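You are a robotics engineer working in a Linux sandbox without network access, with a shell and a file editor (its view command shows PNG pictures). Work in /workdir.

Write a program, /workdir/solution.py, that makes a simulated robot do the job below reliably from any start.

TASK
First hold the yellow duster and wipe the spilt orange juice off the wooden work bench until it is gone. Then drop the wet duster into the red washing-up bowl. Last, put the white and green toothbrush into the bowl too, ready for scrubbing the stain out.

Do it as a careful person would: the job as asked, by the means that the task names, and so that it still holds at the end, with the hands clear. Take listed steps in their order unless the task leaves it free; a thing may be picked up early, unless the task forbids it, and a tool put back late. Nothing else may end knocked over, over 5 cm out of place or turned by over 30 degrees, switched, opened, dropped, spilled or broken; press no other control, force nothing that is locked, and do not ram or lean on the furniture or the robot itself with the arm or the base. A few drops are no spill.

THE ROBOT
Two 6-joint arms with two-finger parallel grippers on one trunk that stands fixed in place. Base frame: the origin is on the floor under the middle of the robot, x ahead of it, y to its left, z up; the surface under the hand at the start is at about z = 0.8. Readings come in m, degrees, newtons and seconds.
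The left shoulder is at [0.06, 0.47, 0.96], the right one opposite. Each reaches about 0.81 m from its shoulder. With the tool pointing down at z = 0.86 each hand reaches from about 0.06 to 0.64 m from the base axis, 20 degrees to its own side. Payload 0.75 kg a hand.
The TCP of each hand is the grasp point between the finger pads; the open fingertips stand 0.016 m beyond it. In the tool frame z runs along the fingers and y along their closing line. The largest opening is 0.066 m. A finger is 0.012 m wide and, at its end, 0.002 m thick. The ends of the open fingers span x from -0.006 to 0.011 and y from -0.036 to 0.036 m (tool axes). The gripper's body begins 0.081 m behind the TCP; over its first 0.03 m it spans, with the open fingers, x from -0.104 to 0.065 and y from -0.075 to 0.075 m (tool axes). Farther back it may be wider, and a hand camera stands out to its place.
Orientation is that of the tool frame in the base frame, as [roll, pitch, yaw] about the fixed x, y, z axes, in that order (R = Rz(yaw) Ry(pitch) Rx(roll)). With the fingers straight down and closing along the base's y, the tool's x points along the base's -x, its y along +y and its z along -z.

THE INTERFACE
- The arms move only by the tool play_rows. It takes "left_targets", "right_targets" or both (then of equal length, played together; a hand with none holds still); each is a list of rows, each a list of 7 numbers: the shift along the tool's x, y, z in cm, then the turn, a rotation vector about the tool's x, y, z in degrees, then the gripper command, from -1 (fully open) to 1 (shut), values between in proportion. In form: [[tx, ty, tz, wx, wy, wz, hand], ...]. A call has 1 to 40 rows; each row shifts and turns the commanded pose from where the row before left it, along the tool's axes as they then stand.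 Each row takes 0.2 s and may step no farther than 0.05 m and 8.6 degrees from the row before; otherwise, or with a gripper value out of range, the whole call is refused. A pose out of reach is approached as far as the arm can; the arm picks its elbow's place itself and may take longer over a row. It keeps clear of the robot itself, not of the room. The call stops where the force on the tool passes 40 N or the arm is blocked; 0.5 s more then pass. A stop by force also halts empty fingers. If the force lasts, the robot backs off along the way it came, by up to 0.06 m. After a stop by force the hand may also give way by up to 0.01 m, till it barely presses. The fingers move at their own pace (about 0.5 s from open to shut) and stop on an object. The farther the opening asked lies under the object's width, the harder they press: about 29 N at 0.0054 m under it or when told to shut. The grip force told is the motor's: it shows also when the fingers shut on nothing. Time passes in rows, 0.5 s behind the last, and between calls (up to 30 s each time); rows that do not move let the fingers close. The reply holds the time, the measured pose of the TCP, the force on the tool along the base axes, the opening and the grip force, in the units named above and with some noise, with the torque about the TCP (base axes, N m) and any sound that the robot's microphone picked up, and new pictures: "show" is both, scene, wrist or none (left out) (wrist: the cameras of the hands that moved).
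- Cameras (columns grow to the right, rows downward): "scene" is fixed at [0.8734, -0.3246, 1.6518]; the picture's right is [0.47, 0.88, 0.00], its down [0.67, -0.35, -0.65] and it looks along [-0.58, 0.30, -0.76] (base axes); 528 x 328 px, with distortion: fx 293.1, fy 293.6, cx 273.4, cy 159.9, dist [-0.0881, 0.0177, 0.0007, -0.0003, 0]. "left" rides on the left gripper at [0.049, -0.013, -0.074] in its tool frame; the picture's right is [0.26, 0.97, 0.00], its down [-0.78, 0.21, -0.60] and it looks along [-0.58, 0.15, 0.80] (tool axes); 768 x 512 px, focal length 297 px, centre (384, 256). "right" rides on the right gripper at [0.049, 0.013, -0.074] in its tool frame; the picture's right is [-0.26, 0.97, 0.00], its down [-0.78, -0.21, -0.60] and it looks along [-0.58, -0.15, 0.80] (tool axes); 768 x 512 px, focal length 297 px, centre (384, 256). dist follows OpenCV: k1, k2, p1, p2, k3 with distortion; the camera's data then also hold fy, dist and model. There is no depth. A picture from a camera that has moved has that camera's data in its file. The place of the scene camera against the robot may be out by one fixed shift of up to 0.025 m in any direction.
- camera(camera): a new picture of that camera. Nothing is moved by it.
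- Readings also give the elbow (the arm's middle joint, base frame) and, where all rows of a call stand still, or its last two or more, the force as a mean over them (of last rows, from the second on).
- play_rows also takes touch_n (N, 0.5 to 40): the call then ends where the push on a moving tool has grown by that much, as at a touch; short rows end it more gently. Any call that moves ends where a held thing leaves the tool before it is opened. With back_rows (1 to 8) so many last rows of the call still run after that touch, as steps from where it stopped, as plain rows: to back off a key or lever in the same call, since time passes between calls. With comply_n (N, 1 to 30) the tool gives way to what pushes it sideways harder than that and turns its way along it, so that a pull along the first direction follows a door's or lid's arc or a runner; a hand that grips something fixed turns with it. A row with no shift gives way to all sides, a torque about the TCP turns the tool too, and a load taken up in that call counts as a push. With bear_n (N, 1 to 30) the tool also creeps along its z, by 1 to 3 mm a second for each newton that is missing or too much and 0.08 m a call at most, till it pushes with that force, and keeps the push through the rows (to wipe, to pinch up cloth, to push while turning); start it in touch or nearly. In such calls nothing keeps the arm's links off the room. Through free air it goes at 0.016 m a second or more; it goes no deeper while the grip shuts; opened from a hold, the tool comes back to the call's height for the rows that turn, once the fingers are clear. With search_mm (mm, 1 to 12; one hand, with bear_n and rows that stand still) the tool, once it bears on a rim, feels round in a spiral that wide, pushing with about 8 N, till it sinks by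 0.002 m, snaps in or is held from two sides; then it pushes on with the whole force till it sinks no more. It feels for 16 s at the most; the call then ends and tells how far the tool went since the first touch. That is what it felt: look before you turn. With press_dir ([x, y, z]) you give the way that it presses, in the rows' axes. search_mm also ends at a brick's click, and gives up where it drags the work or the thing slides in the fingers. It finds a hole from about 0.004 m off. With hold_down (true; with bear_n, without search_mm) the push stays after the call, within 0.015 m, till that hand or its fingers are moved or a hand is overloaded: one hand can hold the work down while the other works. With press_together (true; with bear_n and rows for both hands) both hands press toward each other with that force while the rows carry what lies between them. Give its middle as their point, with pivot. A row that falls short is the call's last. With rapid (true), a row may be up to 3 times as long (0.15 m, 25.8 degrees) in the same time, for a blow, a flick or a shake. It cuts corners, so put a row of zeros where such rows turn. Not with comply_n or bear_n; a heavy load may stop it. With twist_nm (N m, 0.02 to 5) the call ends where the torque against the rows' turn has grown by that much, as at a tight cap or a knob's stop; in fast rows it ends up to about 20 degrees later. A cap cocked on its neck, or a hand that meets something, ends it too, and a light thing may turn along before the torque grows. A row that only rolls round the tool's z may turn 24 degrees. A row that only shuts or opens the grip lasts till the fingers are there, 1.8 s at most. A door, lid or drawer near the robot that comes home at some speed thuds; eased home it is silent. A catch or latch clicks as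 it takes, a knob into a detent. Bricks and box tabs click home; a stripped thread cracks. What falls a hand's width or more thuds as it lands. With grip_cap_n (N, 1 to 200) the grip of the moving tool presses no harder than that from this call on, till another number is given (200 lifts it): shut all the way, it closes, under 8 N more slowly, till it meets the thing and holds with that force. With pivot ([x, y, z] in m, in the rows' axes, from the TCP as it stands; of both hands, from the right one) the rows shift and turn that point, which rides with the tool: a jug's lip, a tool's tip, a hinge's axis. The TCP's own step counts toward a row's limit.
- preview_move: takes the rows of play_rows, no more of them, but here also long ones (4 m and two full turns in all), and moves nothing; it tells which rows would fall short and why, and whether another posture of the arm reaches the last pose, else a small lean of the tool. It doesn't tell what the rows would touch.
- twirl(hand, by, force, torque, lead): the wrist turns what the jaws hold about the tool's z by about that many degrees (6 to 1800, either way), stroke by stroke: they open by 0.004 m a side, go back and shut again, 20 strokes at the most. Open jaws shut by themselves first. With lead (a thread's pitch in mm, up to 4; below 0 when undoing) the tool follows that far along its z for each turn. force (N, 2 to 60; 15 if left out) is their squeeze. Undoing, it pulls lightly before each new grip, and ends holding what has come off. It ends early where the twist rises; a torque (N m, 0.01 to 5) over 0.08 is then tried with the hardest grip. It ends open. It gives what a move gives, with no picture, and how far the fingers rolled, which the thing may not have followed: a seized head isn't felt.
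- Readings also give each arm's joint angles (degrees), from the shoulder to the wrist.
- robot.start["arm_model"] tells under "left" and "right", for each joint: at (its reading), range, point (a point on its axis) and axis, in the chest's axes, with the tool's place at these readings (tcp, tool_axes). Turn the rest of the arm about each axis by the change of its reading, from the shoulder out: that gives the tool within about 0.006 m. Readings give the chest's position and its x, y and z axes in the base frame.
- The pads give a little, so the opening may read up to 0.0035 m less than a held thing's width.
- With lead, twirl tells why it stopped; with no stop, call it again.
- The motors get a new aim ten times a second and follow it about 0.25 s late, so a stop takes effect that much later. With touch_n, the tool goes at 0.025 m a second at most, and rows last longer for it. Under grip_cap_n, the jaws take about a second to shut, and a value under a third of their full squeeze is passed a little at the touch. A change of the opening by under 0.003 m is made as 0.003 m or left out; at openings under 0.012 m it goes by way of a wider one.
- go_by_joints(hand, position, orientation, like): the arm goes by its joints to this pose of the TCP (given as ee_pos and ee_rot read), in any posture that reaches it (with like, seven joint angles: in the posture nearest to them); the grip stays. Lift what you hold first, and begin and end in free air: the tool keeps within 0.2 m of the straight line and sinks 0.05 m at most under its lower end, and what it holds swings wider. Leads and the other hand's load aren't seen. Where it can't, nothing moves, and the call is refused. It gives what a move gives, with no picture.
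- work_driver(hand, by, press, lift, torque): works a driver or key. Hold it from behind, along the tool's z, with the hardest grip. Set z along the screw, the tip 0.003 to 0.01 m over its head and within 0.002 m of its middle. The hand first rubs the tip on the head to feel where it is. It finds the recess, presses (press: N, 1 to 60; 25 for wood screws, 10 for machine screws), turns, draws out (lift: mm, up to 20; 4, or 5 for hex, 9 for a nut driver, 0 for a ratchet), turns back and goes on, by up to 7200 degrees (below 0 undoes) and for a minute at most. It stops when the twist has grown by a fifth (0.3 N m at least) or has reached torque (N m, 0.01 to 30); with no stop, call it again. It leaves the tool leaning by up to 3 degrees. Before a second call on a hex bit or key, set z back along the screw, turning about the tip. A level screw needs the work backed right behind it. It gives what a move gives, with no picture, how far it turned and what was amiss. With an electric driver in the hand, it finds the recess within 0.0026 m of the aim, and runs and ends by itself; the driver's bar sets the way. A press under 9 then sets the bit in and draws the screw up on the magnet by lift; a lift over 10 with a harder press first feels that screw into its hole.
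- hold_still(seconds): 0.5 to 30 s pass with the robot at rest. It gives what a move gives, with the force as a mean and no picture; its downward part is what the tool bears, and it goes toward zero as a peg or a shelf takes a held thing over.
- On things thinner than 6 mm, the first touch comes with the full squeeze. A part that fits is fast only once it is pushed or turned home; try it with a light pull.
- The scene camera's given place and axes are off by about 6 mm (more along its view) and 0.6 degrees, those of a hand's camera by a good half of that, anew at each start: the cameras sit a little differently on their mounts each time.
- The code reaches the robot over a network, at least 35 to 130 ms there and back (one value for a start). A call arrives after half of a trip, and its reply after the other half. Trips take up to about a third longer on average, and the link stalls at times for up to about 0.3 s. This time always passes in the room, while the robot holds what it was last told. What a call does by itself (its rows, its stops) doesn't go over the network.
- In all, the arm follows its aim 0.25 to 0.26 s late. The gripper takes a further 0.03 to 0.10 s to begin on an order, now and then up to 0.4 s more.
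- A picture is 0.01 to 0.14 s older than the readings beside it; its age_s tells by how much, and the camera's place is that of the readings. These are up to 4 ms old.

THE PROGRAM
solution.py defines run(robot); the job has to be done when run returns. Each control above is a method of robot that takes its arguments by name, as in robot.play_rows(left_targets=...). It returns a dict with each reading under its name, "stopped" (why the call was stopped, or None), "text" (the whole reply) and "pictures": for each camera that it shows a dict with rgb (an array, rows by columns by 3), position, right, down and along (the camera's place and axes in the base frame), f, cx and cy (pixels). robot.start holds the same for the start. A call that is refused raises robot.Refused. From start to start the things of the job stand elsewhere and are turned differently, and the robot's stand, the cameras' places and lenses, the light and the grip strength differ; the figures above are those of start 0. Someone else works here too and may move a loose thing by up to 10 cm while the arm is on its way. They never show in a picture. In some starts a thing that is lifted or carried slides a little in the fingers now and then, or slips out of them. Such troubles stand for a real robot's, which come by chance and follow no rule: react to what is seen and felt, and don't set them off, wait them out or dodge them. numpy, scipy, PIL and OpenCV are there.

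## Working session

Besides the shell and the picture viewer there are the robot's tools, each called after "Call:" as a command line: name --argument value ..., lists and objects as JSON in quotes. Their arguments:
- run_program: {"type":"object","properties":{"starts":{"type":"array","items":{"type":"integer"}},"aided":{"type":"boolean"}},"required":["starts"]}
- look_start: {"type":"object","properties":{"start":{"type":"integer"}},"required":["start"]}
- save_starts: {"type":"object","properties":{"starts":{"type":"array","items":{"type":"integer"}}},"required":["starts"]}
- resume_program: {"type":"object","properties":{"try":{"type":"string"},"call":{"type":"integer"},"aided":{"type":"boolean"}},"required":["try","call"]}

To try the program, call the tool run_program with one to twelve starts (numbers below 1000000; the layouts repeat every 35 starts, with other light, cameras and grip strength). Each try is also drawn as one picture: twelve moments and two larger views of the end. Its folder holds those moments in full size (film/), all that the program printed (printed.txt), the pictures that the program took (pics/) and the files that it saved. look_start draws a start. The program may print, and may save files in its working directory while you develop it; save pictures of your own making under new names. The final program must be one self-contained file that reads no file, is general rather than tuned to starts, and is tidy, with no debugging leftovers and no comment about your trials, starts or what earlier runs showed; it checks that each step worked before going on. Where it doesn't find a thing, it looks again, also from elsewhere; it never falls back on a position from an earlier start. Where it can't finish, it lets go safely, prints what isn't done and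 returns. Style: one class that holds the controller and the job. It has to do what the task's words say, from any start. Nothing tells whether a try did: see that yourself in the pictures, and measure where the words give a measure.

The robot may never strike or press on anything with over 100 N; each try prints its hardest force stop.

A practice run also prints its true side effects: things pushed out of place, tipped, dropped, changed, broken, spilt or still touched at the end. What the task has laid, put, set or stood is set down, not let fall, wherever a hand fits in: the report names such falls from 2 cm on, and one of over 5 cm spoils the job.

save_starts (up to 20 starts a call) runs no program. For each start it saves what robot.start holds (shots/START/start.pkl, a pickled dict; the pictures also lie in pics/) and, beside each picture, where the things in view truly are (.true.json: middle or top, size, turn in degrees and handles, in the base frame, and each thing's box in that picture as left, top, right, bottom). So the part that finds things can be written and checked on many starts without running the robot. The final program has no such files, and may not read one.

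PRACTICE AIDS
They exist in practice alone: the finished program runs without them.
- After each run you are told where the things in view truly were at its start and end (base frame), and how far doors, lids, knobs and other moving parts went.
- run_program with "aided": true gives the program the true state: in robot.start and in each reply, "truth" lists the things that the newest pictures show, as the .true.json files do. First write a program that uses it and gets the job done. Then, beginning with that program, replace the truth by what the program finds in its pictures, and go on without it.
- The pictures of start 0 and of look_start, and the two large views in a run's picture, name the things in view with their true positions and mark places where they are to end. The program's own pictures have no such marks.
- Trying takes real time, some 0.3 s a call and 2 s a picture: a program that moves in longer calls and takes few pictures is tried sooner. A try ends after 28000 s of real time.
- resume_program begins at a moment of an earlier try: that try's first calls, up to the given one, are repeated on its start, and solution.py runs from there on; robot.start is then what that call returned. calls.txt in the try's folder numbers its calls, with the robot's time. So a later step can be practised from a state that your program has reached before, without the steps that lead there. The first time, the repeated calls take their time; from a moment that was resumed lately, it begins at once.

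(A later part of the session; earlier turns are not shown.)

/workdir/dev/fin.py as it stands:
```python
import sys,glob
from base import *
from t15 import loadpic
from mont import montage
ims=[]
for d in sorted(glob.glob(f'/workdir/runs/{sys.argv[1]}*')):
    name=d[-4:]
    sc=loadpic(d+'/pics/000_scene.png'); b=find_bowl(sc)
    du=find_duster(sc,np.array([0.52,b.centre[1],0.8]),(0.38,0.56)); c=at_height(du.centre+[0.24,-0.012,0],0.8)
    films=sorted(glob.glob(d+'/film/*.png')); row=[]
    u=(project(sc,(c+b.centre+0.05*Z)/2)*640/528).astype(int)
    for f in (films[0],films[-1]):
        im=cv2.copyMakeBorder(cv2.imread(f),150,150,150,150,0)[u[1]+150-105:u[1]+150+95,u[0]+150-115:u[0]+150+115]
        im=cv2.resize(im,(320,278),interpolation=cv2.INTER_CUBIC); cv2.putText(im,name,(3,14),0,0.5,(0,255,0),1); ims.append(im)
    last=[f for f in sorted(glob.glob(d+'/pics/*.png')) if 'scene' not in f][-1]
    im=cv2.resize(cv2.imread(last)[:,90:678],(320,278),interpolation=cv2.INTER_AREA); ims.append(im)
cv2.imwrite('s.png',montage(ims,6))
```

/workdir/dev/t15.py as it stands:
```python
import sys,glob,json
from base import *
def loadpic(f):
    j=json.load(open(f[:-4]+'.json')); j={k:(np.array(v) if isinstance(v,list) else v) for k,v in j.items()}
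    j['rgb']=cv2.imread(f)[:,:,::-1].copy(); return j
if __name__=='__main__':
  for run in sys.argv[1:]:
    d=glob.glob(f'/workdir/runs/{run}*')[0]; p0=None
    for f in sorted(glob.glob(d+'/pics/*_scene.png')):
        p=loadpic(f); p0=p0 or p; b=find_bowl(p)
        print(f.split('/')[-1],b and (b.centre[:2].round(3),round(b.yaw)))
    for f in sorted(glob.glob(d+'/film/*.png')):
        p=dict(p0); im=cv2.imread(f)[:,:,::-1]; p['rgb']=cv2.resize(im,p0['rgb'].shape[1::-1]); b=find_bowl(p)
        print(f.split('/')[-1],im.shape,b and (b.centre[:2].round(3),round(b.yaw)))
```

```bash
cd /workdir; cat dev/p3_job.py | sed -n 1,420p
```

```text
# ----------------------------------------------------------------- the job

class Setback(Exception):
    """A step went wrong; a new attempt may put it right."""


class Job:
    """Drives both arms and carries out the three steps of the job."""

    HAND = hand_points()
    ATTEMPTS = 6

    def __init__(self, robot):
        self.robot, self.reading = robot, robot.start
        self.aim = {hand: self.pose(hand) for hand in SHOULDER}
        self.opening = dict.fromkeys(SHOULDER, FULL_OPENING)
        self.hand = None                        # the hand that works on the bench
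        self.has_duster = False
        self.grasp = {}                         # how a hand holds the toothbrush
        self.vacated = None                     # the place that the toothbrush last seemed to have left
        self.scene_shift = np.zeros(3)
        self.bowl = self.spill = self.duster = self.brush = None

    # readings

    def pose(self, hand):
        axes = Rotation.from_euler("xyz", self.reading[hand + "_ee_rot"], degrees=True).as_matrix()
        return Pose(np.array(self.reading[hand + "_ee_pos"]), axes)

    def look(self, camera):
        picture = dict(self.robot.camera(camera=camera)["pictures"][camera])
        if camera == "scene":
            picture["position"] = picture["position"] + self.scene_shift
        return picture

    def grips_brush(self, hand):
        return 0.002 < self.reading[hand + "_width"] < 0.022

    def feels_cloth(self):
        return self.reading[self.hand + "_width"] > 0.0015

    def check_duster(self):
        """The duster must be felt between the fingers or, if the fold is thin, be seen at their tips."""
        pose = self.pose(self.hand)
        tips = grid(drawn_back(pose, -0.022).position, (0.012, 0.015), 0.002, *pose.axes.T[:2])
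        if not self.feels_cloth() and share(self.look(self.hand), tips, is_yellow) < 0.2:
            self.has_duster = False
            raise Setback("the duster is not in the fingers")

    # moves

    def play(self, hand, poses, bear=None):
        """Lead the commanded pose through poses, a row each; False if the move was cut short."""
        command = 1 - 2 * self.opening[hand] / FULL_OPENING
        for first in range(0, len(poses), 40):
            way = [self.aim[hand], *poses[first:first + 40]]
            rows = [[*(100 * (b.position - a.position) @ a.axes), *turn_between(a, b), command]
                    for a, b in zip(way, way[1:])]
            call = {hand + "_targets": np.array(rows).tolist()}
            if bear:
                call.update(bear_n=bear, press_dir=(-Z @ way[0].axes).tolist())
            self.reading = self.robot.play_rows(**call)
            cut_short = self.reading["stopped"] or "out of reach" in self.reading["text"]
            here, aim = self.pose(hand), way[-1]
            if cut_short:
                aim = here
            elif bear:
                aim = Pose(at_height(aim.position, here.position[2] - 0.008), aim.axes)
            self.aim[hand] = aim
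            if hand in self.grasp and self.reading[hand + "_width"] < 0.0005:
                del self.grasp[hand]
                raise Setback("the toothbrush has slipped out")
            if cut_short:
                return False
        return True

    def glide(self, hand, goal, step=0.03):
        """Go in a straight line; a stop may be mere friction, so try once more, slowly."""
        if not any(self.play(hand, straight(self.aim[hand], goal, size)) for size in (step, step / 2)):
            raise Setback(f"the {hand} arm was stopped")

    def travel(self, hand, goal):
        """Go by the joints to a pose in free air."""
        for _ in range(3):
            if self.play(hand, self.route(hand, goal)):
                return
            if self.has_duster and hand == self.hand:
                self.check_duster()
        raise Setback(f"the {hand} arm was stopped")

    def settle(self, hand, goal, tolerance, axes=(1, 1, 1)):
        """Make up for the soft joints until the readings agree with the goal along these axes."""
        for _ in range(3):
            here, aim = self.pose(hand), self.aim[hand]
            error = (goal.position - here.position) * axes
            if np.linalg.norm(error) < tolerance:
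                break
            self.glide(hand, Pose(aim.position + error, goal.axes @ here.axes.T @ aim.axes))

    def nudge(self, hand, shift, step=0.03):
        self.glide(hand, shifted(self.aim[hand], shift), step)

    def back_off(self, hand, distance):
        self.glide(hand, drawn_back(self.aim[hand], distance))

    def grip(self, hand, opening, rows=1, bear=None):
        """Set the opening; a stop by force halts the fingers, so they are then told once more."""
        self.opening[hand] = opening
        if not self.play(hand, [self.aim[hand]] * rows, bear):
            self.play(hand, [self.aim[hand]] * rows, bear)

    def touch_down(self, hand):
        """Lower the fingertips the last millimetres, until they stop following."""
        for _ in range(4):
            height = self.pose(hand).position[2]
            self.play(hand, [self.aim[hand]] * 5, bear=3)
            if height - self.pose(hand).position[2] < 0.007:
                break
        for _ in range(12):
            height = self.pose(hand).position[2]
            self.nudge(hand, -0.003 * Z)
            if height - self.pose(hand).position[2] < 0.0012:
                break

    def park(self, hand):
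        self.travel(hand, Pose(SHOULDER[hand] + [0.24, 0.0, 0.15], tool_axes(0, 10)))

    # planning

    def points(self, pose, grasp=None):
        local = np.vstack([self.HAND, brush_points(grasp)]) if grasp else self.HAND
        return pose.position + local @ pose.axes.T

    def cost(self, hand, poses, grasp=None):
        """The cost of the worst of these poses: strain, and nearness to the bowl and the bench."""
        worst = max(strain(hand, pose) for pose in poses)
        if worst == np.inf:
            return worst
        points = [self.points(pose, grasp) for pose in poses]
        body = min(cloud[:len(self.HAND)][self.HAND[:, 2] < -0.08, 2].min() for cloud in points) - BENCH_Z
        room = off_bowl(self.bowl, np.vstack(points))
        if room < 0.005 or body < 0.014:
            return np.inf
        return worst + 6 * ramp(room, 0.045, 0.005) ** 2 + 2 * ramp(body, 0.035, 0.014) ** 2

    def route(self, hand, goal):
        """Rows along a straight line in joint space, arched as far as the bowl and the bench need."""
        def room(pose):
            points = self.points(pose, self.grasp.get(hand))
            height = points[:, 2].min() - BENCH_Z
            if self.has_duster and hand == self.hand:
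                points = np.vstack([points, spots_round(pose.position - DUSTER_HANG * Z, 0.04)])
            return min(height, off_bowl(self.bowl, points)) if self.bowl else height

        start, end = joints_at(hand, self.aim[hand]), joints_at(hand, goal)
        needed = min(0.05, room(self.aim[hand]), room(goal)) - 0.004
        best, most = None, -np.inf
        for arch in range(0, 36, 3):
            parts = np.linspace(0, 1, int(np.abs(end - start).max() / 7 + arch / 2) + 3)[1:-1]
            postures = start + np.outer(parts, end - start)
            postures[:, 1] -= arch * ramp(np.minimum(parts, 1 - parts), 0.0, 0.15)
            way = [pose_at(hand, joints) for joints in postures]
            least = min(map(room, way))
            if least > most:
                best, most = way, least
            if least >= needed:
                break
        way = [self.aim[hand], *best, goal]
        return [pose for a, b in zip(way, way[1:]) for pose in straight(a, b, 0.045)]

    def leanings(self, hand, point, aside=0):
        """Priced ways to hold a hand over a point; cheapest upright, facing outward or so far aside."""
        outward = azimuth(point - SHOULDER[hand]) + aside
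        return [((turn / 70) ** 2 + (pitch / 35) ** 2 + (roll / 20) ** 2, tool_axes(outward + turn, pitch, roll))
                for turn, pitch, roll in product(range(-60, 61, 15), range(0, 49, 6), range(-20, 21, 10))]

    # finding things

    def view(self, hand, point, distance, aside=0):
        """A hand's picture of a point from this distance; None if the arm can't get there."""
        views = [(price, Pose(point - distance * axes @ SIGHT, axes))
                 for price, axes in self.leanings(hand, point, aside)]
        view = cheapest(views, lambda pose: self.cost(hand, [pose]))
        if view is None:
            return None
        self.travel(hand, view)
        return self.look(hand)

    def overviews(self, hand):
        """Fresh pictures of the bench: the scene camera's, then a hand's from several places."""
        yield self.look("scene")
        outward = azimuth(self.bowl.centre - SHOULDER[hand])
        lookouts = (-20, 0.42, 15), (-30, 0.5, 30), (0, 0.52, 35), (-10, 0.33, 0), (25, 0.42, 15)
        for turn, radius, pitch in lookouts:
            place = SHOULDER[hand] + radius * rot(Z, outward + turn) @ X
            self.travel(hand, Pose(at_height(place, 1.12), tool_axes(outward + turn, pitch)))
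            yield self.look(hand)
        self.park(hand)
        yield self.look("scene")

    def bowl_views(self, hand):
        """Fresh pictures into the bowl: by this hand, by the scene camera, by the other hand."""
        point = at_height(self.bowl.centre, RIM_Z - 0.04)
        yield self.view(hand, point, 0.26) or self.look(hand)
        self.park(hand)
        yield self.look("scene")
        picture = self.view(OTHER[hand], point, 0.26) or self.look(OTHER[hand])
        self.park(OTHER[hand])
        yield picture

    def anywhere(self, finder, picture):
        return finder(picture, np.array([0.52, self.bowl.centre[1], BENCH_Z]), (0.38, 0.56))

    def sightings(self, finder, point, distance):
        """What the working hand's camera finds near a point, from one side after the other."""
        for aside in (0, 50, -50):
            picture = self.view(self.hand, point, distance, aside)
            found = picture and finder(picture, point, (0.19, 0.17))
            if found:
                yield found

    def confirm(self, finder, guess, distance):
        """Look at a thing from nearby, and once more if it lies well off where it was expected."""
        for _ in range(2):
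            point = guess.centre
            guess = next(self.sightings(finder, point, distance), None)
            if not guess or np.linalg.norm(guess.centre - point) < 0.04:
                break
        return guess

    def locate(self, finder, distance, pictures=()):
        """Find a thing on the bench in any overview, and confirm it with the hand's camera."""
        for picture in chain(pictures, self.overviews(self.hand)):
            guess = self.anywhere(finder, picture)
            found = guess and self.confirm(finder, guess, distance)
            if found:
                return found
        return None

    def refit_bowl(self):
        self.bowl = find_bowl(self.look("scene"), self.bowl) or self.bowl

    def check_bowl(self):
        before = self.bowl
        self.refit_bowl()
        if np.linalg.norm(self.bowl.centre - before.centre) > 0.025:
            raise Setback("the bowl has been moved")

    def choose_hand(self):
        """Find the bowl, and take for the bench work the hand nearest to the duster's side of it."""
        pictures = [self.robot.start["pictures"][camera] for camera in ("scene", *SHOULDER)]
        self.bowl = find_bowl(pictures[0])
        if not self.bowl:
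            for hand in SHOULDER:
                self.park(hand)
            self.bowl = next(filter(None, map(find_bowl, [self.look("scene"), *pictures[1:]])), None)
        if not self.bowl:
            raise Setback("the bowl is nowhere to be seen")
        for picture in chain(pictures, *map(self.overviews, SHOULDER)):
            duster = self.anywhere(find_duster, picture)
            if duster:
                side = duster.centre + (duster.centre - self.bowl.centre) / 2
                self.hand = min(SHOULDER, key=lambda hand: np.linalg.norm(side - SHOULDER[hand]))
                return
        raise Setback("the duster is nowhere to be seen")

    def survey(self):
        """Find the spill and the toothbrush, and by them the error of the scene camera's place."""
        self.choose_hand()
        self.park(OTHER[self.hand])
        self.refit_bowl()
        scene, wrist = self.look("scene"), self.robot.start["pictures"][self.hand]
        self.brush = self.locate(find_brush, 0.19, [wrist, scene])
        rough = self.locate(find_spill, 0.2, [scene, wrist]) or self.anywhere(find_spill, scene)
        if not rough:
            raise Setback("the juice is nowhere to be seen")
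        # Glare on the juice hides a part of it, and another part from another side.
        patches = [patch for patch in (rough, *self.sightings(find_spill, rough.centre, 0.14))
                   if np.linalg.norm(patch.centre - rough.centre) < 0.06]
        largest = max(patches, key=lambda patch: patch.area)
        self.spill = largest._replace(points=np.vstack([patch.points for patch in patches]))
        far_spill = find_spill(scene, largest.centre, (0.19, 0.17))
        pairs = [(patch, far_spill) for patch in patches if far_spill and 0.7 < patch.area / far_spill.area < 1.4]
        pairs.append((self.brush, self.brush and find_brush(scene, self.brush.centre, (0.19, 0.17))))
        shifts = [near.centre - far.centre for near, far in pairs
                  if far and np.linalg.norm(near.centre - far.centre) < 0.045]
        if shifts:
            shift = np.mean(shifts, axis=0)
            self.scene_shift = self.scene_shift + shift
            self.bowl = Bowl(self.bowl.centre + shift, self.bowl.yaw)

    # the duster

    def pinch(self, cloth, options):
        """Pinch up the cloth seen at these points, in the cheapest of these priced poses."""
        hand = self.hand
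        pose = cheapest(options, lambda pose: self.cost(hand, [pose, drawn_back(pose, 0.06)]))
        if pose is None:
            raise Setback("the duster lies out of reach")
        self.travel(hand, drawn_back(pose, 0.1))
        self.glide(hand, drawn_back(pose, 0.055))
        if share(self.look(hand), cloth[None], is_wood) > 0.35:
            raise Setback("the duster is no longer where it was seen")
        self.glide(hand, shifted(pose, 0.015 * Z), 0.012)
        self.grip(hand, FULL_OPENING, rows=10, bear=3)
        self.grip(hand, 0.0, rows=2, bear=3)
        self.has_duster = True
        self.back_off(hand, 0.06)
        for rise in (0.15, 0.1, 0.05):
            raised = shifted(self.aim[hand], rise * Z)
            if self.cost(hand, [raised]) < np.inf:
                self.glide(hand, raised)
                break
        self.check_duster()

    def take_duster(self):
        duster = self.locate(find_duster, 0.15)
        if not duster:
            raise Setback("the duster is nowhere to be seen")
        self.duster = self.duster or duster
        spots = [spot for spot in spots_round(duster.centre, 0.06)
                 if np.linalg.norm(duster.points - spot, axis=1).min() < 0.003]
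        options = [(price + (np.linalg.norm(spot - duster.centre) / 0.025) ** 2,
                    tips_at(at_height(spot, BENCH_Z + 0.005), axes))
                   for spot, (price, axes) in product(spots, self.leanings(self.hand, duster.centre))]
        self.pinch(duster.points, options)

    def strokes(self, patch, side, trim, keep_off):
        """The corners of a zigzag over a patch, along the bench.

        They keep off the toothbrush; trim draws in those farthest off and those nearest to the bowl.
        """
        low, high = patch.points.min(0), patch.points.max(0)
        middle = at_height((low + high) / 2, BENCH_Z + 0.005)
        length, width = np.maximum((high - low)[:2] / 2, [0.025, 0.012])
        corners = middle + [[length + 0.014 if number % 2 else -length - 0.022, (width + 0.008) * side * lane, 0]
                            for number, lane in enumerate((0, 0, 0.5, 1, 1, 0, -0.5, -1, -1))]
        keep_off = np.clip(off_brush(self.brush, patch.points) - 0.015, keep_off, 0.07)
        farthest = np.linalg.norm(corners - SHOULDER[self.hand], axis=1).max() + 0.001 - trim
        nearest = beyond_wall(self.bowl, corners).min() - 0.001 + trim / 3

        def drawn_in(corner):
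            ends = [middle + part * (corner - middle) for part in np.linspace(1, 0.4, 13)]
            return next((end for end in ends if off_brush(self.brush, end) > keep_off
                         and np.linalg.norm(end - SHOULDER[self.hand]) < farthest
                         and beyond_wall(self.bowl, end)[0] > nearest), ends[-1])

        return [drawn_in(corner) for corner in corners]

    def plan_wiping(self, patch, side, keep_off):
        """Poses above, at the landing and along the strokes; if need be a little farther from the bowl."""
        leanings = self.leanings(self.hand, patch.centre)
        away = unit(at_height(patch.centre - self.bowl.centre, 0.0))
        for aside in (0.0, 0.015, 0.03):
            options = []
            for trim in (0.0, 0.012, 0.024, 0.036, 0.05, 0.08):
                corners = self.strokes(patch._replace(points=patch.points + aside * away), side, trim, keep_off)
                corners.insert(0, corners[0] + [-0.05, 0.0, 0.16])
                options += [(price + trim / 0.01, [tips_at(corner, axes) for corner in corners])
                            for price, axes in leanings]
            plan = cheapest(options, lambda poses: self.cost(self.hand, poses))
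            if plan:
                return plan
        raise Setback("the juice lies out of reach")

    def wipe(self, patch, side, keep_off):
        """Lay the duster down short of the patch and rub it to and fro, pressing lightly."""
        hand = self.hand
        self.brush = self.anywhere(find_brush, self.look("scene")) or self.brush
        above, landing, *corners = self.plan_wiping(patch, side, keep_off)
        self.travel(hand, above)
        self.check_duster()
        self.glide(hand, shifted(landing, 0.012 * Z), 0.02)
        self.grip(hand, 0.0, rows=7, bear=3)
        done = 0
        for corner in corners:
            level = Pose(at_height(corner.position, self.aim[hand].position[2]), corner.axes)
            if not self.play(hand, straight(self.aim[hand], level, 0.015), bear=3) and not self.feels_cloth():
                break
            done += np.linalg.norm((self.pose(hand).position - corner.position)[:2]) < 0.035
        self.glide(hand, shifted(landing, 0.03 * Z))
        self.glide(hand, above)
        self.check_duster()
        if done < len(corners) - 1:
            raise Setback("the strokes fell short")

    def juice_left(self):
        """Look past the hanging duster at the place of the spill; None if it is clean."""
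        hand, centre = self.hand, self.spill.centre
        heading = -90 * np.sign(SHOULDER[hand][1])
        for back in (0.19, 0.16, 0.22):
            point = at_height(centre - back * X, 0.99)
            views = [(pitch / 10, Pose(point, tool_axes(heading, pitch))) for pitch in (0, 5, 10, 15, 20)]
            view = cheapest(views, lambda pose: self.cost(hand, [pose]))
            if view is None:
                continue
            self.travel(hand, view)
            for camera in (hand, "scene"):
                picture = self.look(camera)
                rest = find_spill(picture, centre, (0.16, 0.09), 0.00015 if camera == hand else 0.0005)
                if rest and np.linalg.norm(rest.centre - centre) < 0.08:
                    return rest
                if share(picture, grid(centre, (0.055, 0.055), 0.002), is_wood) > 0.85:
                    return None
        raise Setback("the place of the spill can't be seen")

    def wipe_up_juice(self):
        if not self.spill:
            self.survey()
        if not self.has_duster:
            self.take_duster()
        for side in (1, -1):
            self.wipe(self.spill, side, keep_off=0.035)
        for side in (1, -1, 1):
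            rest = self.juice_left()
            if not rest:
                return
            self.wipe(rest, side, keep_off=0.02)
```

```bash
cd /workdir; cat dev/p3_job.py | sed -n 421,900p
```

```text
        if self.juice_left():
            raise Setback("juice is left on the bench")

    def release_over_bowl(self):
        hand = self.hand
        self.refit_bowl()
        outward = azimuth(self.bowl.centre - SHOULDER[hand])
        options = []
        for short, pitch, z in product(np.arange(0, 0.1, 0.01), range(0, 86, 5), np.arange(1.0, 1.15, 0.02)):
            point = at_height(self.bowl.centre - short * rot(Z, outward) @ X, z)
            options.append(((short / 0.035) ** 2 + (pitch / 70) ** 2 + 8 * (z - 1),
                            tips_at(point, tool_axes(outward, pitch))))
        pose = cheapest(options, lambda pose: self.cost(hand, [pose]))
        if pose is None:
            raise Setback("the bowl lies out of reach")
        self.travel(hand, pose)
        self.grip(hand, 0.0, rows=3)
        self.check_duster()
        self.check_bowl()
        self.has_duster = False
        self.grip(hand, FULL_OPENING, rows=4)

    def duster_is_in_bowl(self):
        """Look for the duster in the bowl; if it hangs over the rim, take it up from there."""
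        for picture in self.bowl_views(self.hand):
            inside, on_rim = duster_in_bowl(picture, self.bowl)
            if len(on_rim) > 40:
                spot = on_rim[np.linalg.norm(on_rim - on_rim.mean(0), axis=1).argmin()]
                here, *beside = beyond_wall(self.bowl, [spot, spot + 0.01 * X, spot + 0.01 * Y])
                across = azimuth(beside - here)
                self.pinch(on_rim, [(pitch / 20, tips_at(spot + 0.018 * Z, tool_axes(across + turn, pitch)))
                                    for turn, pitch in product((0, 180), range(0, 51, 10))])
                return False
            if inside or self.anywhere(find_duster, picture):
                return inside
        return False

    def drop_duster(self):
        if self.has_duster:
            self.release_over_bowl()
        if not self.duster_is_in_bowl():
            if not self.has_duster:
                self.take_duster()
            raise Setback("the duster has missed the bowl")

    # the toothbrush

    def plan_grasp(self, brush, offsets, rolls, skews):
        options = [(((pitch - 15) / 20) ** 2 + (roll / 10) ** 2 + (skew / 14) ** 2 + (offset / 0.045) ** 3,
                    (Brush(brush.centre, end * brush.axis), Grasp(offset, pitch, roll, skew)))
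                   for end, offset, pitch, roll, skew in product((1, -1), offsets, range(0, 41, 5), rolls, skews)]
        return cheapest(options, lambda option: self.cost(
            self.hand, [drawn_back(grasping(*option), distance) for distance in (0.0, 0.09)]))

    def retrace(self, brush, grasp, leeway, tip=None):
        """Move the toothbrush's known line onto what the hand's camera shows, if that is near enough.

        Also gives where its far end shows, for comparison at the next look.
        """
        picture = self.look(self.hand)
        seen, length = trace_brush(picture, brush, leeway) or (brush, 0.0)
        near, far = (free_end(picture, seen, side * length / 2) for side in (-1, 1))
        known = (brush.centre - seen.centre) @ seen.axis
        middle = known if near is None else (BRUSH_LENGTH - length) / 2
        centre = seen.centre + middle * seen.axis
        astray = abs(middle - known) > 0.03 or abs(middle) + length / 2 > BRUSH_LENGTH / 2 + 0.055
        if far is not None:
            expected, tolerance = (centre + BRUSH_LENGTH / 2 * seen.axis, 0.055) if tip is None else (tip, 0.03)
            astray |= np.linalg.norm(far - expected) > tolerance
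        if astray or length < 0.08 or abs(middle - grasp.offset) > length / 2:
            if self.vacated is not None and np.linalg.norm(self.vacated - brush.centre) < 0.02:
                return brush, tip       # it has been found there again, so this look misleads
            self.vacated = brush.centre
            raise Setback("the toothbrush is no longer where it was seen")
        return Brush(centre, seen.axis), tip if far is None else far

    def pick(self, brush, grasp):
        """Bring the fingers down round the toothbrush by sight, and shut them."""
        hand = self.hand
        self.travel(hand, drawn_back(grasping(brush, grasp), 0.09))
        brush, tip = self.retrace(brush, grasp, 0.03)
        self.opening[hand] = 0.056 if abs(grasp.skew) > 20 else 0.044
        self.glide(hand, drawn_back(grasping(brush, grasp), 0.04))
        brush, tip = self.retrace(brush, grasp, 0.015, tip)
        pose = grasping(brush, grasp)
        low = shifted(pose, (0.011 + self.opening[hand] / 2 * np.sin(np.radians(abs(grasp.roll)))) * Z)
        self.settle(hand, drawn_back(pose, 0.035), 0.005)
        self.nudge(hand, low.position - self.pose(hand).position, 0.012)
        self.settle(hand, low, 0.003, axes=(1, 1, 0))
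        self.touch_down(hand)
        if abs(grasp.skew) < 10 and abs(grasp.roll) <= 10:      # else a finger hides most of it
            self.retrace(brush, grasp, 0.012, tip)
        if abs(grasp.roll) > 5:
            self.grip(hand, 0.026)
            self.touch_down(hand)
        self.grip(hand, 0.0, rows=2)
        for _ in range(8):                                      # a finger may catch on the bench's edge
            if self.reading[hand + "_width"] > 0.013:
                self.nudge(hand, 0.003 * Z)
        if not self.grips_brush(hand):
            raise Setback("the fingers have missed the toothbrush")
        self.grasp[hand] = grasp._replace(skew=0)

    def plan_laying(self, hand, spot, headings, rolls, hover, limit=np.inf):
        """The best pose to lay the held toothbrush level near a spot."""
        grasp = self.grasp.get(hand, Grasp(0.0, 15, 0, 0))
        options = [((roll / 25) ** 2 + (np.linalg.norm(point - spot) / 0.05) ** 2,
                    grasping(Brush(point, rot(Z, heading) @ X), grasp._replace(roll=roll)))
                   for point, heading, roll in product(spots_round(spot, 0.04), headings, rolls)]
        return cheapest(options, lambda pose: self.cost(
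            hand, [drawn_back(pose, distance) for distance in np.linspace(0, hover, 4)], grasp), limit)

    def plan_into_bowl(self, hand, limit=np.inf):
        floor = at_height(self.bowl.centre, BRUSH_Z + BOWL_FLOOR)
        return self.plan_laying(hand, floor, range(0, 360, 20), (-15, 0, 15), 0.17, limit)

    def lay(self, hand, pose):
        """Lower the held thing until it rests, and only then let go of it."""
        self.glide(hand, shifted(pose, 0.016 * Z), 0.015)
        self.touch_down(hand)
        self.grasp.pop(hand, None)
        self.grip(hand, 0.04, rows=2)

    def lift_brush(self):
        """Bring the toothbrush in from the bench's edge, toward the wiped place, before raising it."""
        hand = self.hand
        self.back_off(hand, 0.028)
        low = drawn_back(self.aim[hand], 0.022)
        way = at_height(self.spill.centre - low.position, 0.0)
        options = [(part + (1 - part) * abs(way[1]) / 0.03, shifted(low, part * way))
                   for part in np.linspace(0, 1, 9)]
        inside = cheapest(options, lambda pose: self.cost(
            hand, [*straight(low, pose, 0.05), drawn_back(pose, 0.06)], self.grasp[hand]))
        self.glide(hand, inside or low, 0.02)
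        self.back_off(hand, 0.06)

    def draw_nearer(self):
        """Slide an awkwardly held toothbrush to the wiped place, pointing away from the shoulder."""
        hand = self.hand
        spot = at_height(self.spill.centre - 0.03 * X, BRUSH_Z)
        outward = azimuth(spot - SHOULDER[hand])
        pose = self.plan_laying(hand, spot, outward + np.array([-15, 0, 15]), [self.grasp[hand].roll], 0.08)
        if pose is None:
            raise Setback("there is no place to slide the toothbrush to")
        self.nudge(hand, 0.025 * Z)
        self.glide(hand, shifted(pose, 0.022 * Z), 0.012)
        self.lay(hand, pose)
        self.back_off(hand, 0.08)
        self.grip(hand, FULL_OPENING)

    def rake_nearer(self, brush):
        """Reach over a toothbrush that is too far off to grasp, and pull it in with shut fingers."""
        hand = self.hand
        along = np.clip((SHOULDER[hand] - brush.centre) @ brush.axis, -0.05, 0.05)
        way = at_height(brush.centre + along * brush.axis - SHOULDER[hand], 0.0)
        behind = SHOULDER[hand] + min(np.linalg.norm(way) + 0.03, FULL_REACH) * unit(way)
        inward = unit(at_height(self.spill.centre - behind, 0.0))
        above, *sweep = (
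            tips_at(at_height(behind + back * inward, BENCH_Z + height), tool_axes(azimuth(way), pitch))
            for back, height, pitch in ((0.07, 0.05, 45), (0.0, 0.04, 54), (0.0, 0.012, 54),
                                        (0.02, 0.0, 48), (0.12, 0.0, 32), (0.12, 0.09, 32)))
        room = min(off_bowl(self.bowl, self.points(pose)) for pose in sweep)
        if np.linalg.norm(way) > FULL_REACH or room < 0.015:
            raise Setback("the toothbrush lies out of reach")
        self.opening[hand] = 0.0
        self.travel(hand, above)
        for pose in sweep:
            self.play(hand, straight(self.aim[hand], pose, 0.008))
        self.grip(hand, FULL_OPENING)

    def take_brush(self):
        """Pick the toothbrush off the bench; False if it isn't there."""
        hand = self.hand
        offsets = (0.0,) if self.plan_into_bowl(hand, EASY) else (0.03, 0.04)
        for last_round in (False, False, True):
            brush = self.locate(find_brush, 0.16)
            if not brush:
                return False
            firm = self.plan_grasp(brush, offsets, range(-10, 11, 5), (-8, 0, 8))
            plan = firm or self.plan_grasp(brush, (0.04, 0.06, 0.07), range(-30, 31, 10), range(-40, 41, 10))
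            if plan is None:
                self.rake_nearer(brush)
                continue
            self.pick(*plan)
            if firm and (last_round or self.plan_into_bowl(hand, 2 * EASY) or self.plan_handover(hand)):
                self.lift_brush()
                return True
            self.draw_nearer()
        raise Setback("the toothbrush lies out of reach")

    def plan_handover(self, giver):
        """Poses for both hands on the level toothbrush, low over the bench beside the bowl."""
        taker, held = OTHER[giver], self.grasp[giver]
        side, catch = np.sign(SHOULDER[taker][1]), catching(held)
        nearest = min(self.duster.centre[0], self.bowl.centre[0] - 0.1)
        options = []
        for ahead, across, z, heading, give, take in product((0.14, 0.1, 0.06, 0.03), (0.0, 0.025, 0.05, 0.075),
                                                             (1.0, 1.02, 1.04), (0, 15, 30), (60, 70), (50, 60)):
            centre = np.array([nearest + ahead, self.spill.centre[1] + side * across, z])
            axis = rot(Z, side * heading) @ X
            options.append((10 * (0.14 - ahead) + 15 * across + 15 * (z - 1),
                            (grasping(Brush(centre, axis), held._replace(roll=side * give)),
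                             grasping(Brush(centre, -axis), catch._replace(roll=side * take)))))
        return cheapest(options, lambda poses: (
            self.cost(giver, [poses[0], drawn_back(poses[0], 0.1)], held)
            + self.cost(taker, [drawn_back(poses[1], -0.015), drawn_back(poses[1], 0.1)])))

    def offer_brush(self, giver, offer, meeting):
        """Move the toothbrush in before the other hand's camera; gives that hand's pose to grasp it."""
        pictures, goals = [], []
        for distance in (0.07, 0.0):
            self.glide(giver, drawn_back(offer, distance))
            here = self.pose(giver)
            turn = here.axes @ offer.axes.T
            goals.append(Pose(here.position + turn @ (meeting.position - offer.position), turn @ meeting.axes))
            pictures.append(self.look(OTHER[giver]))
        shift = find_offered_brush(pictures, goals, catching(self.grasp[giver]))
        return goals[-1] if shift is None else shifted(goals[-1], shift)

    def raise_brush(self, giver, offer, meeting):
        """Offer the toothbrush ever higher, until the other hand need not sink toward the bowl for it."""
        for _ in range(3):
            goal = self.offer_brush(giver, offer, meeting)
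            low = meeting.position[2] - goal.position[2]
            if low < 0.012:
                return goal
            offer = shifted(offer, low * Z)
        if self.cost(OTHER[giver], [goal]) == np.inf:
            raise Setback("the hands can't meet clear of the bowl")
        return goal

    def hand_over(self, giver, offer, meeting):
        """Pass the toothbrush to the other hand; the giver lets go only once the taker grips it."""
        taker = OTHER[giver]
        self.travel(giver, drawn_back(offer, 0.07))
        self.travel(taker, drawn_back(meeting, 0.1))
        for depth in (0.012, 0.028):
            goal = drawn_back(self.raise_brush(giver, offer, meeting), -depth)
            self.glide(taker, drawn_back(goal, 0.055))
            self.settle(taker, drawn_back(goal, 0.055), 0.005)
            self.nudge(taker, goal.position - self.pose(taker).position, 0.012)
            self.settle(taker, goal, 0.005)
            self.grip(taker, 0.0, rows=2)
            if self.grips_brush(taker):
                self.grasp = {taker: catching(self.grasp[giver])}
                self.grip(giver, FULL_OPENING, rows=2)
                self.back_off(giver, 0.1)
                self.back_off(taker, 0.1)
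                self.park(giver)
                return
            self.grip(taker, FULL_OPENING)
            self.back_off(taker, 0.11)
        raise Setback("the other hand has missed the toothbrush")

    def brush_is_in_bowl(self, hand):
        return (brush_in_bowl(self.look(hand), self.bowl)
                or any(brush_in_bowl(picture, self.bowl) for picture in self.bowl_views(hand)))

    def put_brush_in_bowl(self):
        self.refit_bowl()
        if not self.grasp and not self.take_brush():
            if self.brush_is_in_bowl(self.hand):
                return
            raise Setback("the toothbrush is nowhere to be seen")
        if self.hand in self.grasp and not self.plan_into_bowl(self.hand, 2 * EASY):
            handover = self.plan_handover(self.hand)
            if handover:
                self.hand_over(self.hand, *handover)
        hand, = self.grasp
        pose = self.plan_into_bowl(hand)
        if pose is None:
            raise Setback("the bowl's floor lies out of reach")
        self.travel(hand, drawn_back(pose, 0.17))
        self.check_bowl()
        self.lay(hand, pose)
        self.back_off(hand, 0.18)
        self.grip(hand, FULL_OPENING)
        if not self.brush_is_in_bowl(hand):
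            raise Setback("the toothbrush doesn't show in the bowl")

    # the whole

    def holds(self, hand):
        return hand in self.grasp or (self.has_duster and hand == self.hand)

    def regroup(self):
        """After a setback: open empty hands and get both clear of the bench and of each other."""
        for hand in sorted(SHOULDER, key=self.holds):
            if not self.holds(hand):
                self.grip(hand, FULL_OPENING)
            height = self.pose(hand).position[2]
            apart = np.linalg.norm(self.pose(hand).position - self.pose(OTHER[hand]).position)
            if height < 0.94 or apart < 0.15:
                self.back_off(hand, max(0.98 - height, 0.08))
            if self.hand == OTHER[hand] and not self.holds(hand):
                self.park(hand)

    def let_go(self):
        """Set down whatever is still held, on the bench or else in the bowl."""
        for hand in filter(self.holds, SHOULDER):
            spot = at_height(self.spill.centre - 0.05 * X, BRUSH_Z)
            pose = self.plan_laying(hand, spot, range(0, 360, 20), (-15, 0, 15), 0.17) or self.plan_into_bowl(hand)
            with suppress(Setback, self.robot.Refused):
                if pose:
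                    self.travel(hand, drawn_back(pose, 0.17))
                    self.lay(hand, pose)
            self.grasp.pop(hand, None)
            self.grip(hand, FULL_OPENING)
        self.has_duster = False

    def attempt(self, step):
        for _ in range(self.ATTEMPTS):
            try:
                step()
                return True
            except (Setback, self.robot.Refused) as setback:
                print(f"Setback: {setback}")
            with suppress(Setback, self.robot.Refused):
                self.regroup()
        return False

    def run(self):
        steps = [(self.wipe_up_juice, "wipe up the juice"),
                 (self.drop_duster, "drop the duster into the bowl"),
                 (self.put_brush_in_bowl, "put the toothbrush into the bowl")]
        while steps and self.attempt(steps[0][0]):
            print(f"Done: {steps.pop(0)[1]}")
        with suppress(Setback, self.robot.Refused):
            self.let_go()
            self.regroup()
            for hand in SHOULDER:
                self.park(hand)
        for _, name in steps:
            print(f"NOT done: {name}")


def run(robot):
    Job(robot).run()
```

```bash
cd /workdir; cut -c1-200 runs/036_start1449/calls.txt | sed -n 60,172p
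```

```text
60 94.9 s camera
61 96.6 s play_rows
62 98.8 s play_rows
63 98.9 s camera
64 99.0 s camera
65 99.5 s camera
66 103.7 s play_rows
67 103.8 s camera
68 105.9 s play_rows
69 106.0 s camera
70 107.0 s play_rows
71 107.1 s camera
72 108.0 s play_rows
73 109.2 s play_rows
74 110.8 s play_rows
75 112.4 s play_rows
76 113.2 s play_rows
77 113.3 s camera
78 114.7 s play_rows
79 116.0 s play_rows
80 117.6 s play_rows
81 118.6 s play_rows
82 122.1 s play_rows
83 127.9 s play_rows
84 128.7 s play_rows
85 128.8 s camera
86 130.1 s play_rows
87 130.2 s camera
88 132.3 s play_rows
89 133.5 s play_rows
90 134.5 s play_rows
91 135.3 s play_rows
92 136.6 s play_rows
93 143.2 s play_rows
94 143.3 s camera
95 145.0 s play_rows
96 150.8 s play_rows
97 151.6 s play_rows
98 151.8 s camera
99 153.0 s play_rows
100 153.1 s camera
101 155.2 s play_rows
102 156.4 s play_rows
103 157.3 s play_rows
104 158.1 s play_rows
105 159.4 s play_rows
106 166.1 s play_rows
107 166.2 s camera
108 167.9 s play_rows
109 173.7 s play_rows
110 174.6 s play_rows
111 174.7 s camera
112 175.9 s play_rows
113 176.0 s camera
114 178.2 s play_rows
115 179.4 s play_rows
116 180.4 s play_rows
117 181.2 s play_rows
118 182.6 s play_rows
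119 189.2 s play_rows
120 189.3 s camera
121 191.0 s play_rows
122 197.0 s play_rows
123 197.8 s play_rows
124 197.9 s camera
125 199.1 s play_rows
126 199.2 s camera
127 201.3 s play_rows
128 202.4 s play_rows
129 203.4 s play_rows
130 204.2 s play_rows
131 205.5 s play_rows
132 212.1 s play_rows
133 212.2 s camera
134 213.9 s play_rows
135 219.9 s play_rows
136 220.9 s play_rows
137 221.0 s camera
138 222.2 s play_rows
139 222.3 s camera
140 224.4 s play_rows
141 225.6 s play_rows
142 226.8 s play_rows
143 227.6 s play_rows
144 228.9 s play_rows
145 235.6 s play_rows
146 235.7 s camera
147 237.5 s play_rows
148 243.3 s play_rows
149 244.1 s play_rows
150 244.2 s camera
151 245.4 s play_rows
152 245.5 s camera
153 247.7 s play_rows
154 248.9 s play_rows
155 249.7 s play_rows
156 250.5 s play_rows
157 251.8 s play_rows
158 258.4 s play_rows
159 261.5 s play_rows
160 264.3 s play_rows
161 265.9 s play_rows
162 267.5 s play_rows
163 269.1 s play_rows
164 269.9 s play_rows
165 271.1 s play_rows
166 272.1 s play_rows
167 273.0 s play_rows
168 274.0 s play_rows
169 274.8 s play_rows
170 276.6 s play_rows
171 277.6 s play_rows
172 280.8 s play_rows
```

View /workdir/runs/036_start1449/film.png

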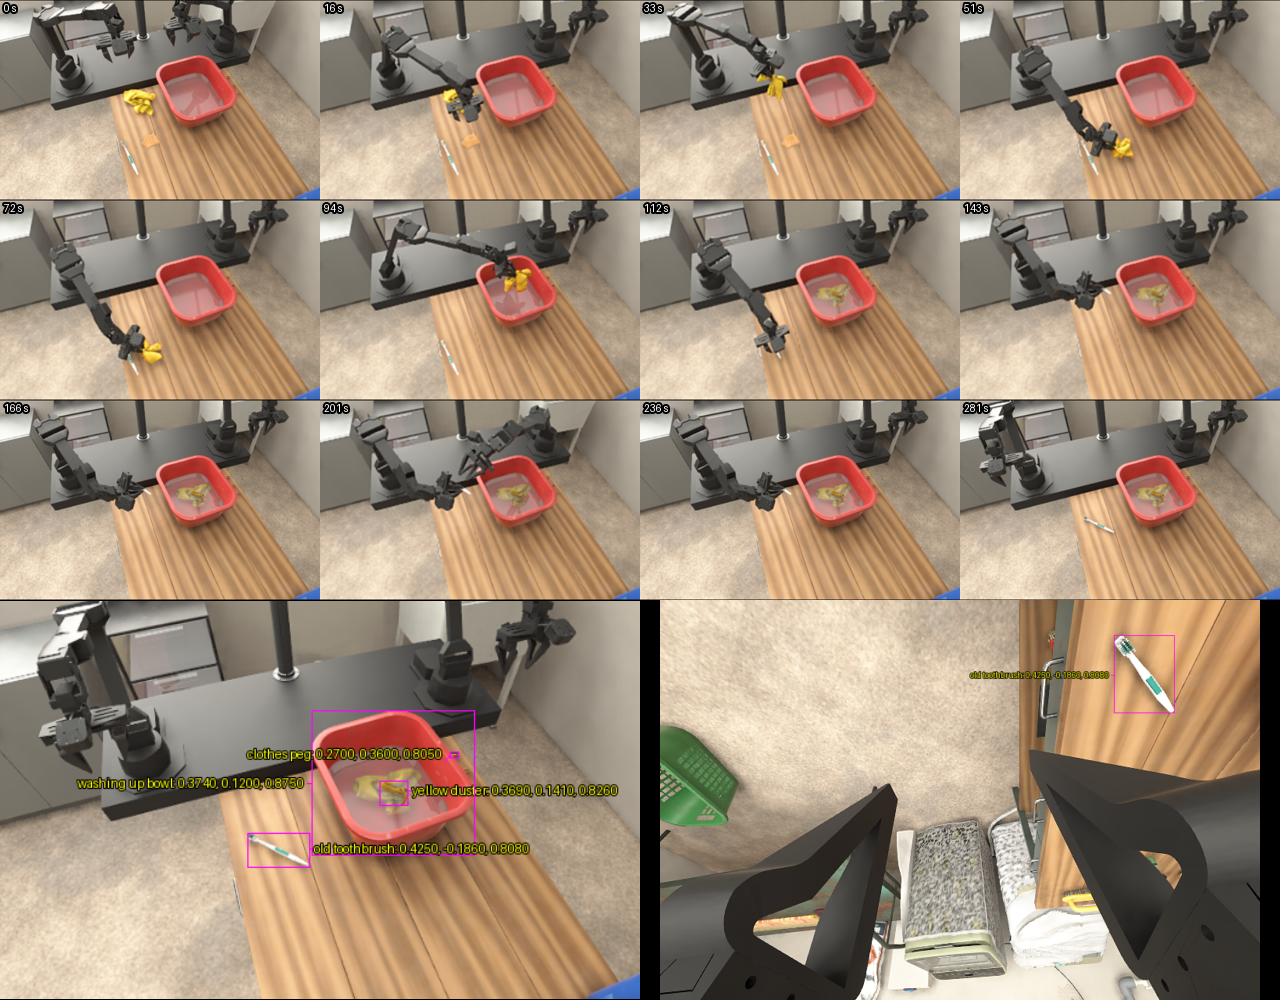

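```bash
cd /workdir; cat dev/build.sh; ls dev/*.py | tr '\n' ' '; cat dev/dev.py 2>/dev/null | head -60; cat dev/dev8.py; sed -n 1,75p dev/p1_vision.py
```

```text
#!/bin/bash
# build.sh final | dev [extra.py]
cd /workdir/dev
cat p1_vision.py p2_arm.py p3_job.py > base.py
if [ "$1" = final ]; then cp base.py ../solution.py; else cat base.py hook.py $2 > ../solution.py; fi
python -m py_compile ../solution.py && python -m pyflakes base.py 2>/dev/null; wc -l base.py
dev/a1.py dev/base.py dev/bowl0.py dev/dev1.py dev/dev2.py dev/dev3.py dev/dev4.py dev/dev5.py dev/dev6.py dev/dev7.py dev/dev8.py dev/e1.py dev/e2.py dev/e3.py dev/fin.py dev/final_v1.py dev/final_v2.py dev/final_v3.py dev/final_v4.py dev/final_v5.py dev/final_v6.py dev/geo.py dev/hook.py dev/lib0.py dev/lib1.py dev/m2.py dev/m3.py dev/mock.py dev/mock2.py dev/mock3.py dev/mont.py dev/p1_vision.py dev/p2_arm.py dev/p3_job.py dev/pv.py dev/show.py dev/sm.py dev/sp0.py dev/sp1.py dev/t1.py dev/t10.py dev/t11.py dev/t12.py dev/t13.py dev/t14.py dev/t15.py dev/t16.py dev/t17.py dev/t18.py dev/t19.py dev/t2.py dev/t20.py dev/t21.py dev/t22.py dev/t23.py dev/t24.py dev/t25.py dev/t26.py dev/t27.py dev/t28.py dev/t29.py dev/t3.py dev/t30.py dev/t31.py dev/t32.py dev/t33.py dev/t4.py dev/t5.py dev/t6.py dev/t7.py dev/t8.py dev/t9.py dev/tc.py dev/tg.py dev/tv.py 
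def _dev(job,spy):
    job.hand=hand='right'; self=job
    job.bowl=find_bowl(job.look('scene')); job.spill=Patch(np.array([0.529,-0.105,0.8]),np.zeros((1,3)),0.003)
    self.grip(hand, 0.0, rows=2)
    for _ in range(8):
        if self.reading[hand + "_width"] > 0.014:
            self.nudge(hand, 0.003 * Z)
    job.look(hand)
    job.grasp[hand]=Grasp(0.03,15,0,0); job.lift_brush(); job.look(hand)
"""Wipe up the juice with the duster, drop it in the bowl, lay the toothbrush in after it."""
from collections import namedtuple
from contextlib import suppress
from itertools import chain, product

import cv2
import numpy as np
from scipy import ndimage
from scipy.optimize import least_squares
from scipy.spatial.transform import Rotation

X, Y, Z = np.eye(3)

# The things of the job (m). Outlines are half length, half width and corner radius.
BENCH_Z = 0.80
BOWL_HEIGHT, BOWL_LIP, BOWL_FLOOR = 0.15, 0.022, 0.007
BOWL_RIM, BOWL_FOOT = np.array([0.182, 0.162, 0.09]), np.array([0.14, 0.12, 0.075])
RIM_Z = BENCH_Z + BOWL_HEIGHT
BRUSH_LENGTH, BRUSH_Z = 0.178, BENCH_Z + 0.006
DUSTER_Z, DUSTER_HANG = BENCH_Z + 0.02, 0.16

# The robot (m, degrees). PAD, SIGHT and a held thing's points are in the tool frame.
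SHOULDER = {"left": np.array([0.06, 0.47, 0.96]), "right": np.array([0.06, -0.47, 0.96])}
OTHER = {"left": "right", "right": "left"}
UPPER_ARM, FOREARM, HAND_LENGTH = 0.3059, 0.300, 0.1997
JOINT_RANGE = np.array([[-120, -60, 30, -165, 12, -165], [120, 79, 155, 165, 120, 165]])
PAD, SIGHT = np.array([0.003, 0.0, 0.011]), np.array([-0.34, 0.0, 0.94])
FULL_OPENING, FULL_REACH = 0.066, 0.765
EASY = 2.0      # the cost up to which a pose counts as well within reach and clear of the bowl

Pose = namedtuple("Pose", "position axes")
Grasp = namedtuple("Grasp", "offset pitch roll skew")
Bowl = namedtuple("Bowl", "centre yaw")
Brush = namedtuple("Brush", "centre axis")
Patch = namedtuple("Patch", "centre points area")


# ---------------------------------------------------------------- geometry

def rot(axis, degrees):
    return Rotation.from_rotvec(np.asarray(axis, float) * np.radians(degrees)).as_matrix()


def unit(vector):
    return vector / np.linalg.norm(vector)


def azimuth(vector):
    return np.degrees(np.arctan2(vector[1], vector[0]))


def at_height(point, z):
    return np.array([point[0], point[1], z])


def ramp(value, low, high):
    return np.clip((value - low) / (high - low), 0.0, 1.0)


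def outline(size, z):
    """Points round a rectangle with rounded corners."""
    a, b, radius = size
    turn = np.concatenate([np.linspace(0, np.pi / 2, 10) + k * np.pi / 2 for k in range(4)])
    sx, sy = np.repeat([[1, -1, -1, 1], [1, 1, -1, -1]], 10, axis=1)
    return np.c_[sx * (a - radius) + radius * np.cos(turn),
                 sy * (b - radius) + radius * np.sin(turn), np.full(40, z)]


def beyond_wall(bowl, points):
    """How far points lie outside the bowl's outer wall at their own height; negative within."""
    local = (np.atleast_2d(points) - bowl.centre) @ rot(Z, bowl.yaw)
    size = BOWL_FOOT + ramp(local[:, 2:], 0.0, BOWL_HEIGHT - 0.02) * (BOWL_RIM - BOWL_FOOT)
    over = np.abs(local[:, :2]) - size[:, :2] + size[:, 2:]
    return np.linalg.norm(np.maximum(over, 0), axis=1) + np.minimum(over.max(1), 0) - size[:, 2]
```

```bash
cd /workdir/dev; python fin.py 036; ls ../runs/036_start1449/pics | tr '\n' ' '
```

```text
000_left.json 000_left.png 000_right.json 000_right.png 000_scene.json 000_scene.png 002_scene.json 002_scene.png 003_scene.json 003_scene.png 005_right.json 005_right.png 008_right.json 008_right.png 010_right.json 010_right.png 012_right.json 012_right.png 015_right.json 015_right.png 016_scene.json 016_scene.png 018_right.json 018_right.png 020_right.json 020_right.png 024_right.json 024_right.png 032_scene.json 032_scene.png 050_scene.json 050_scene.png 069_right.json 069_right.png 070_scene.json 070_scene.png 074_scene.json 074_scene.png 077_right.json 077_right.png 078_scene.json 078_scene.png 079_scene.json 079_scene.png 081_right.json 081_right.png 084_right.json 084_right.png 086_right.json 086_right.png 093_right.json 093_right.png 103_left.json 103_left.png 105_left.json 105_left.png 114_scene.json 114_scene.png 119_left.json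 119_left.png 121_left.json 121_left.png 129_scene.json 129_scene.png 133_left.json 133_left.png 136_left.json 136_left.png 144_scene.json 144_scene.png 148_left.json 148_left.png 150_left.json 150_left.png 159_scene.json 159_scene.png 163_left.json 163_left.png 165_left.json 165_left.png 173_scene.json 173_scene.png 177_left.json 177_left.png 179_left.json 179_left.png 
```

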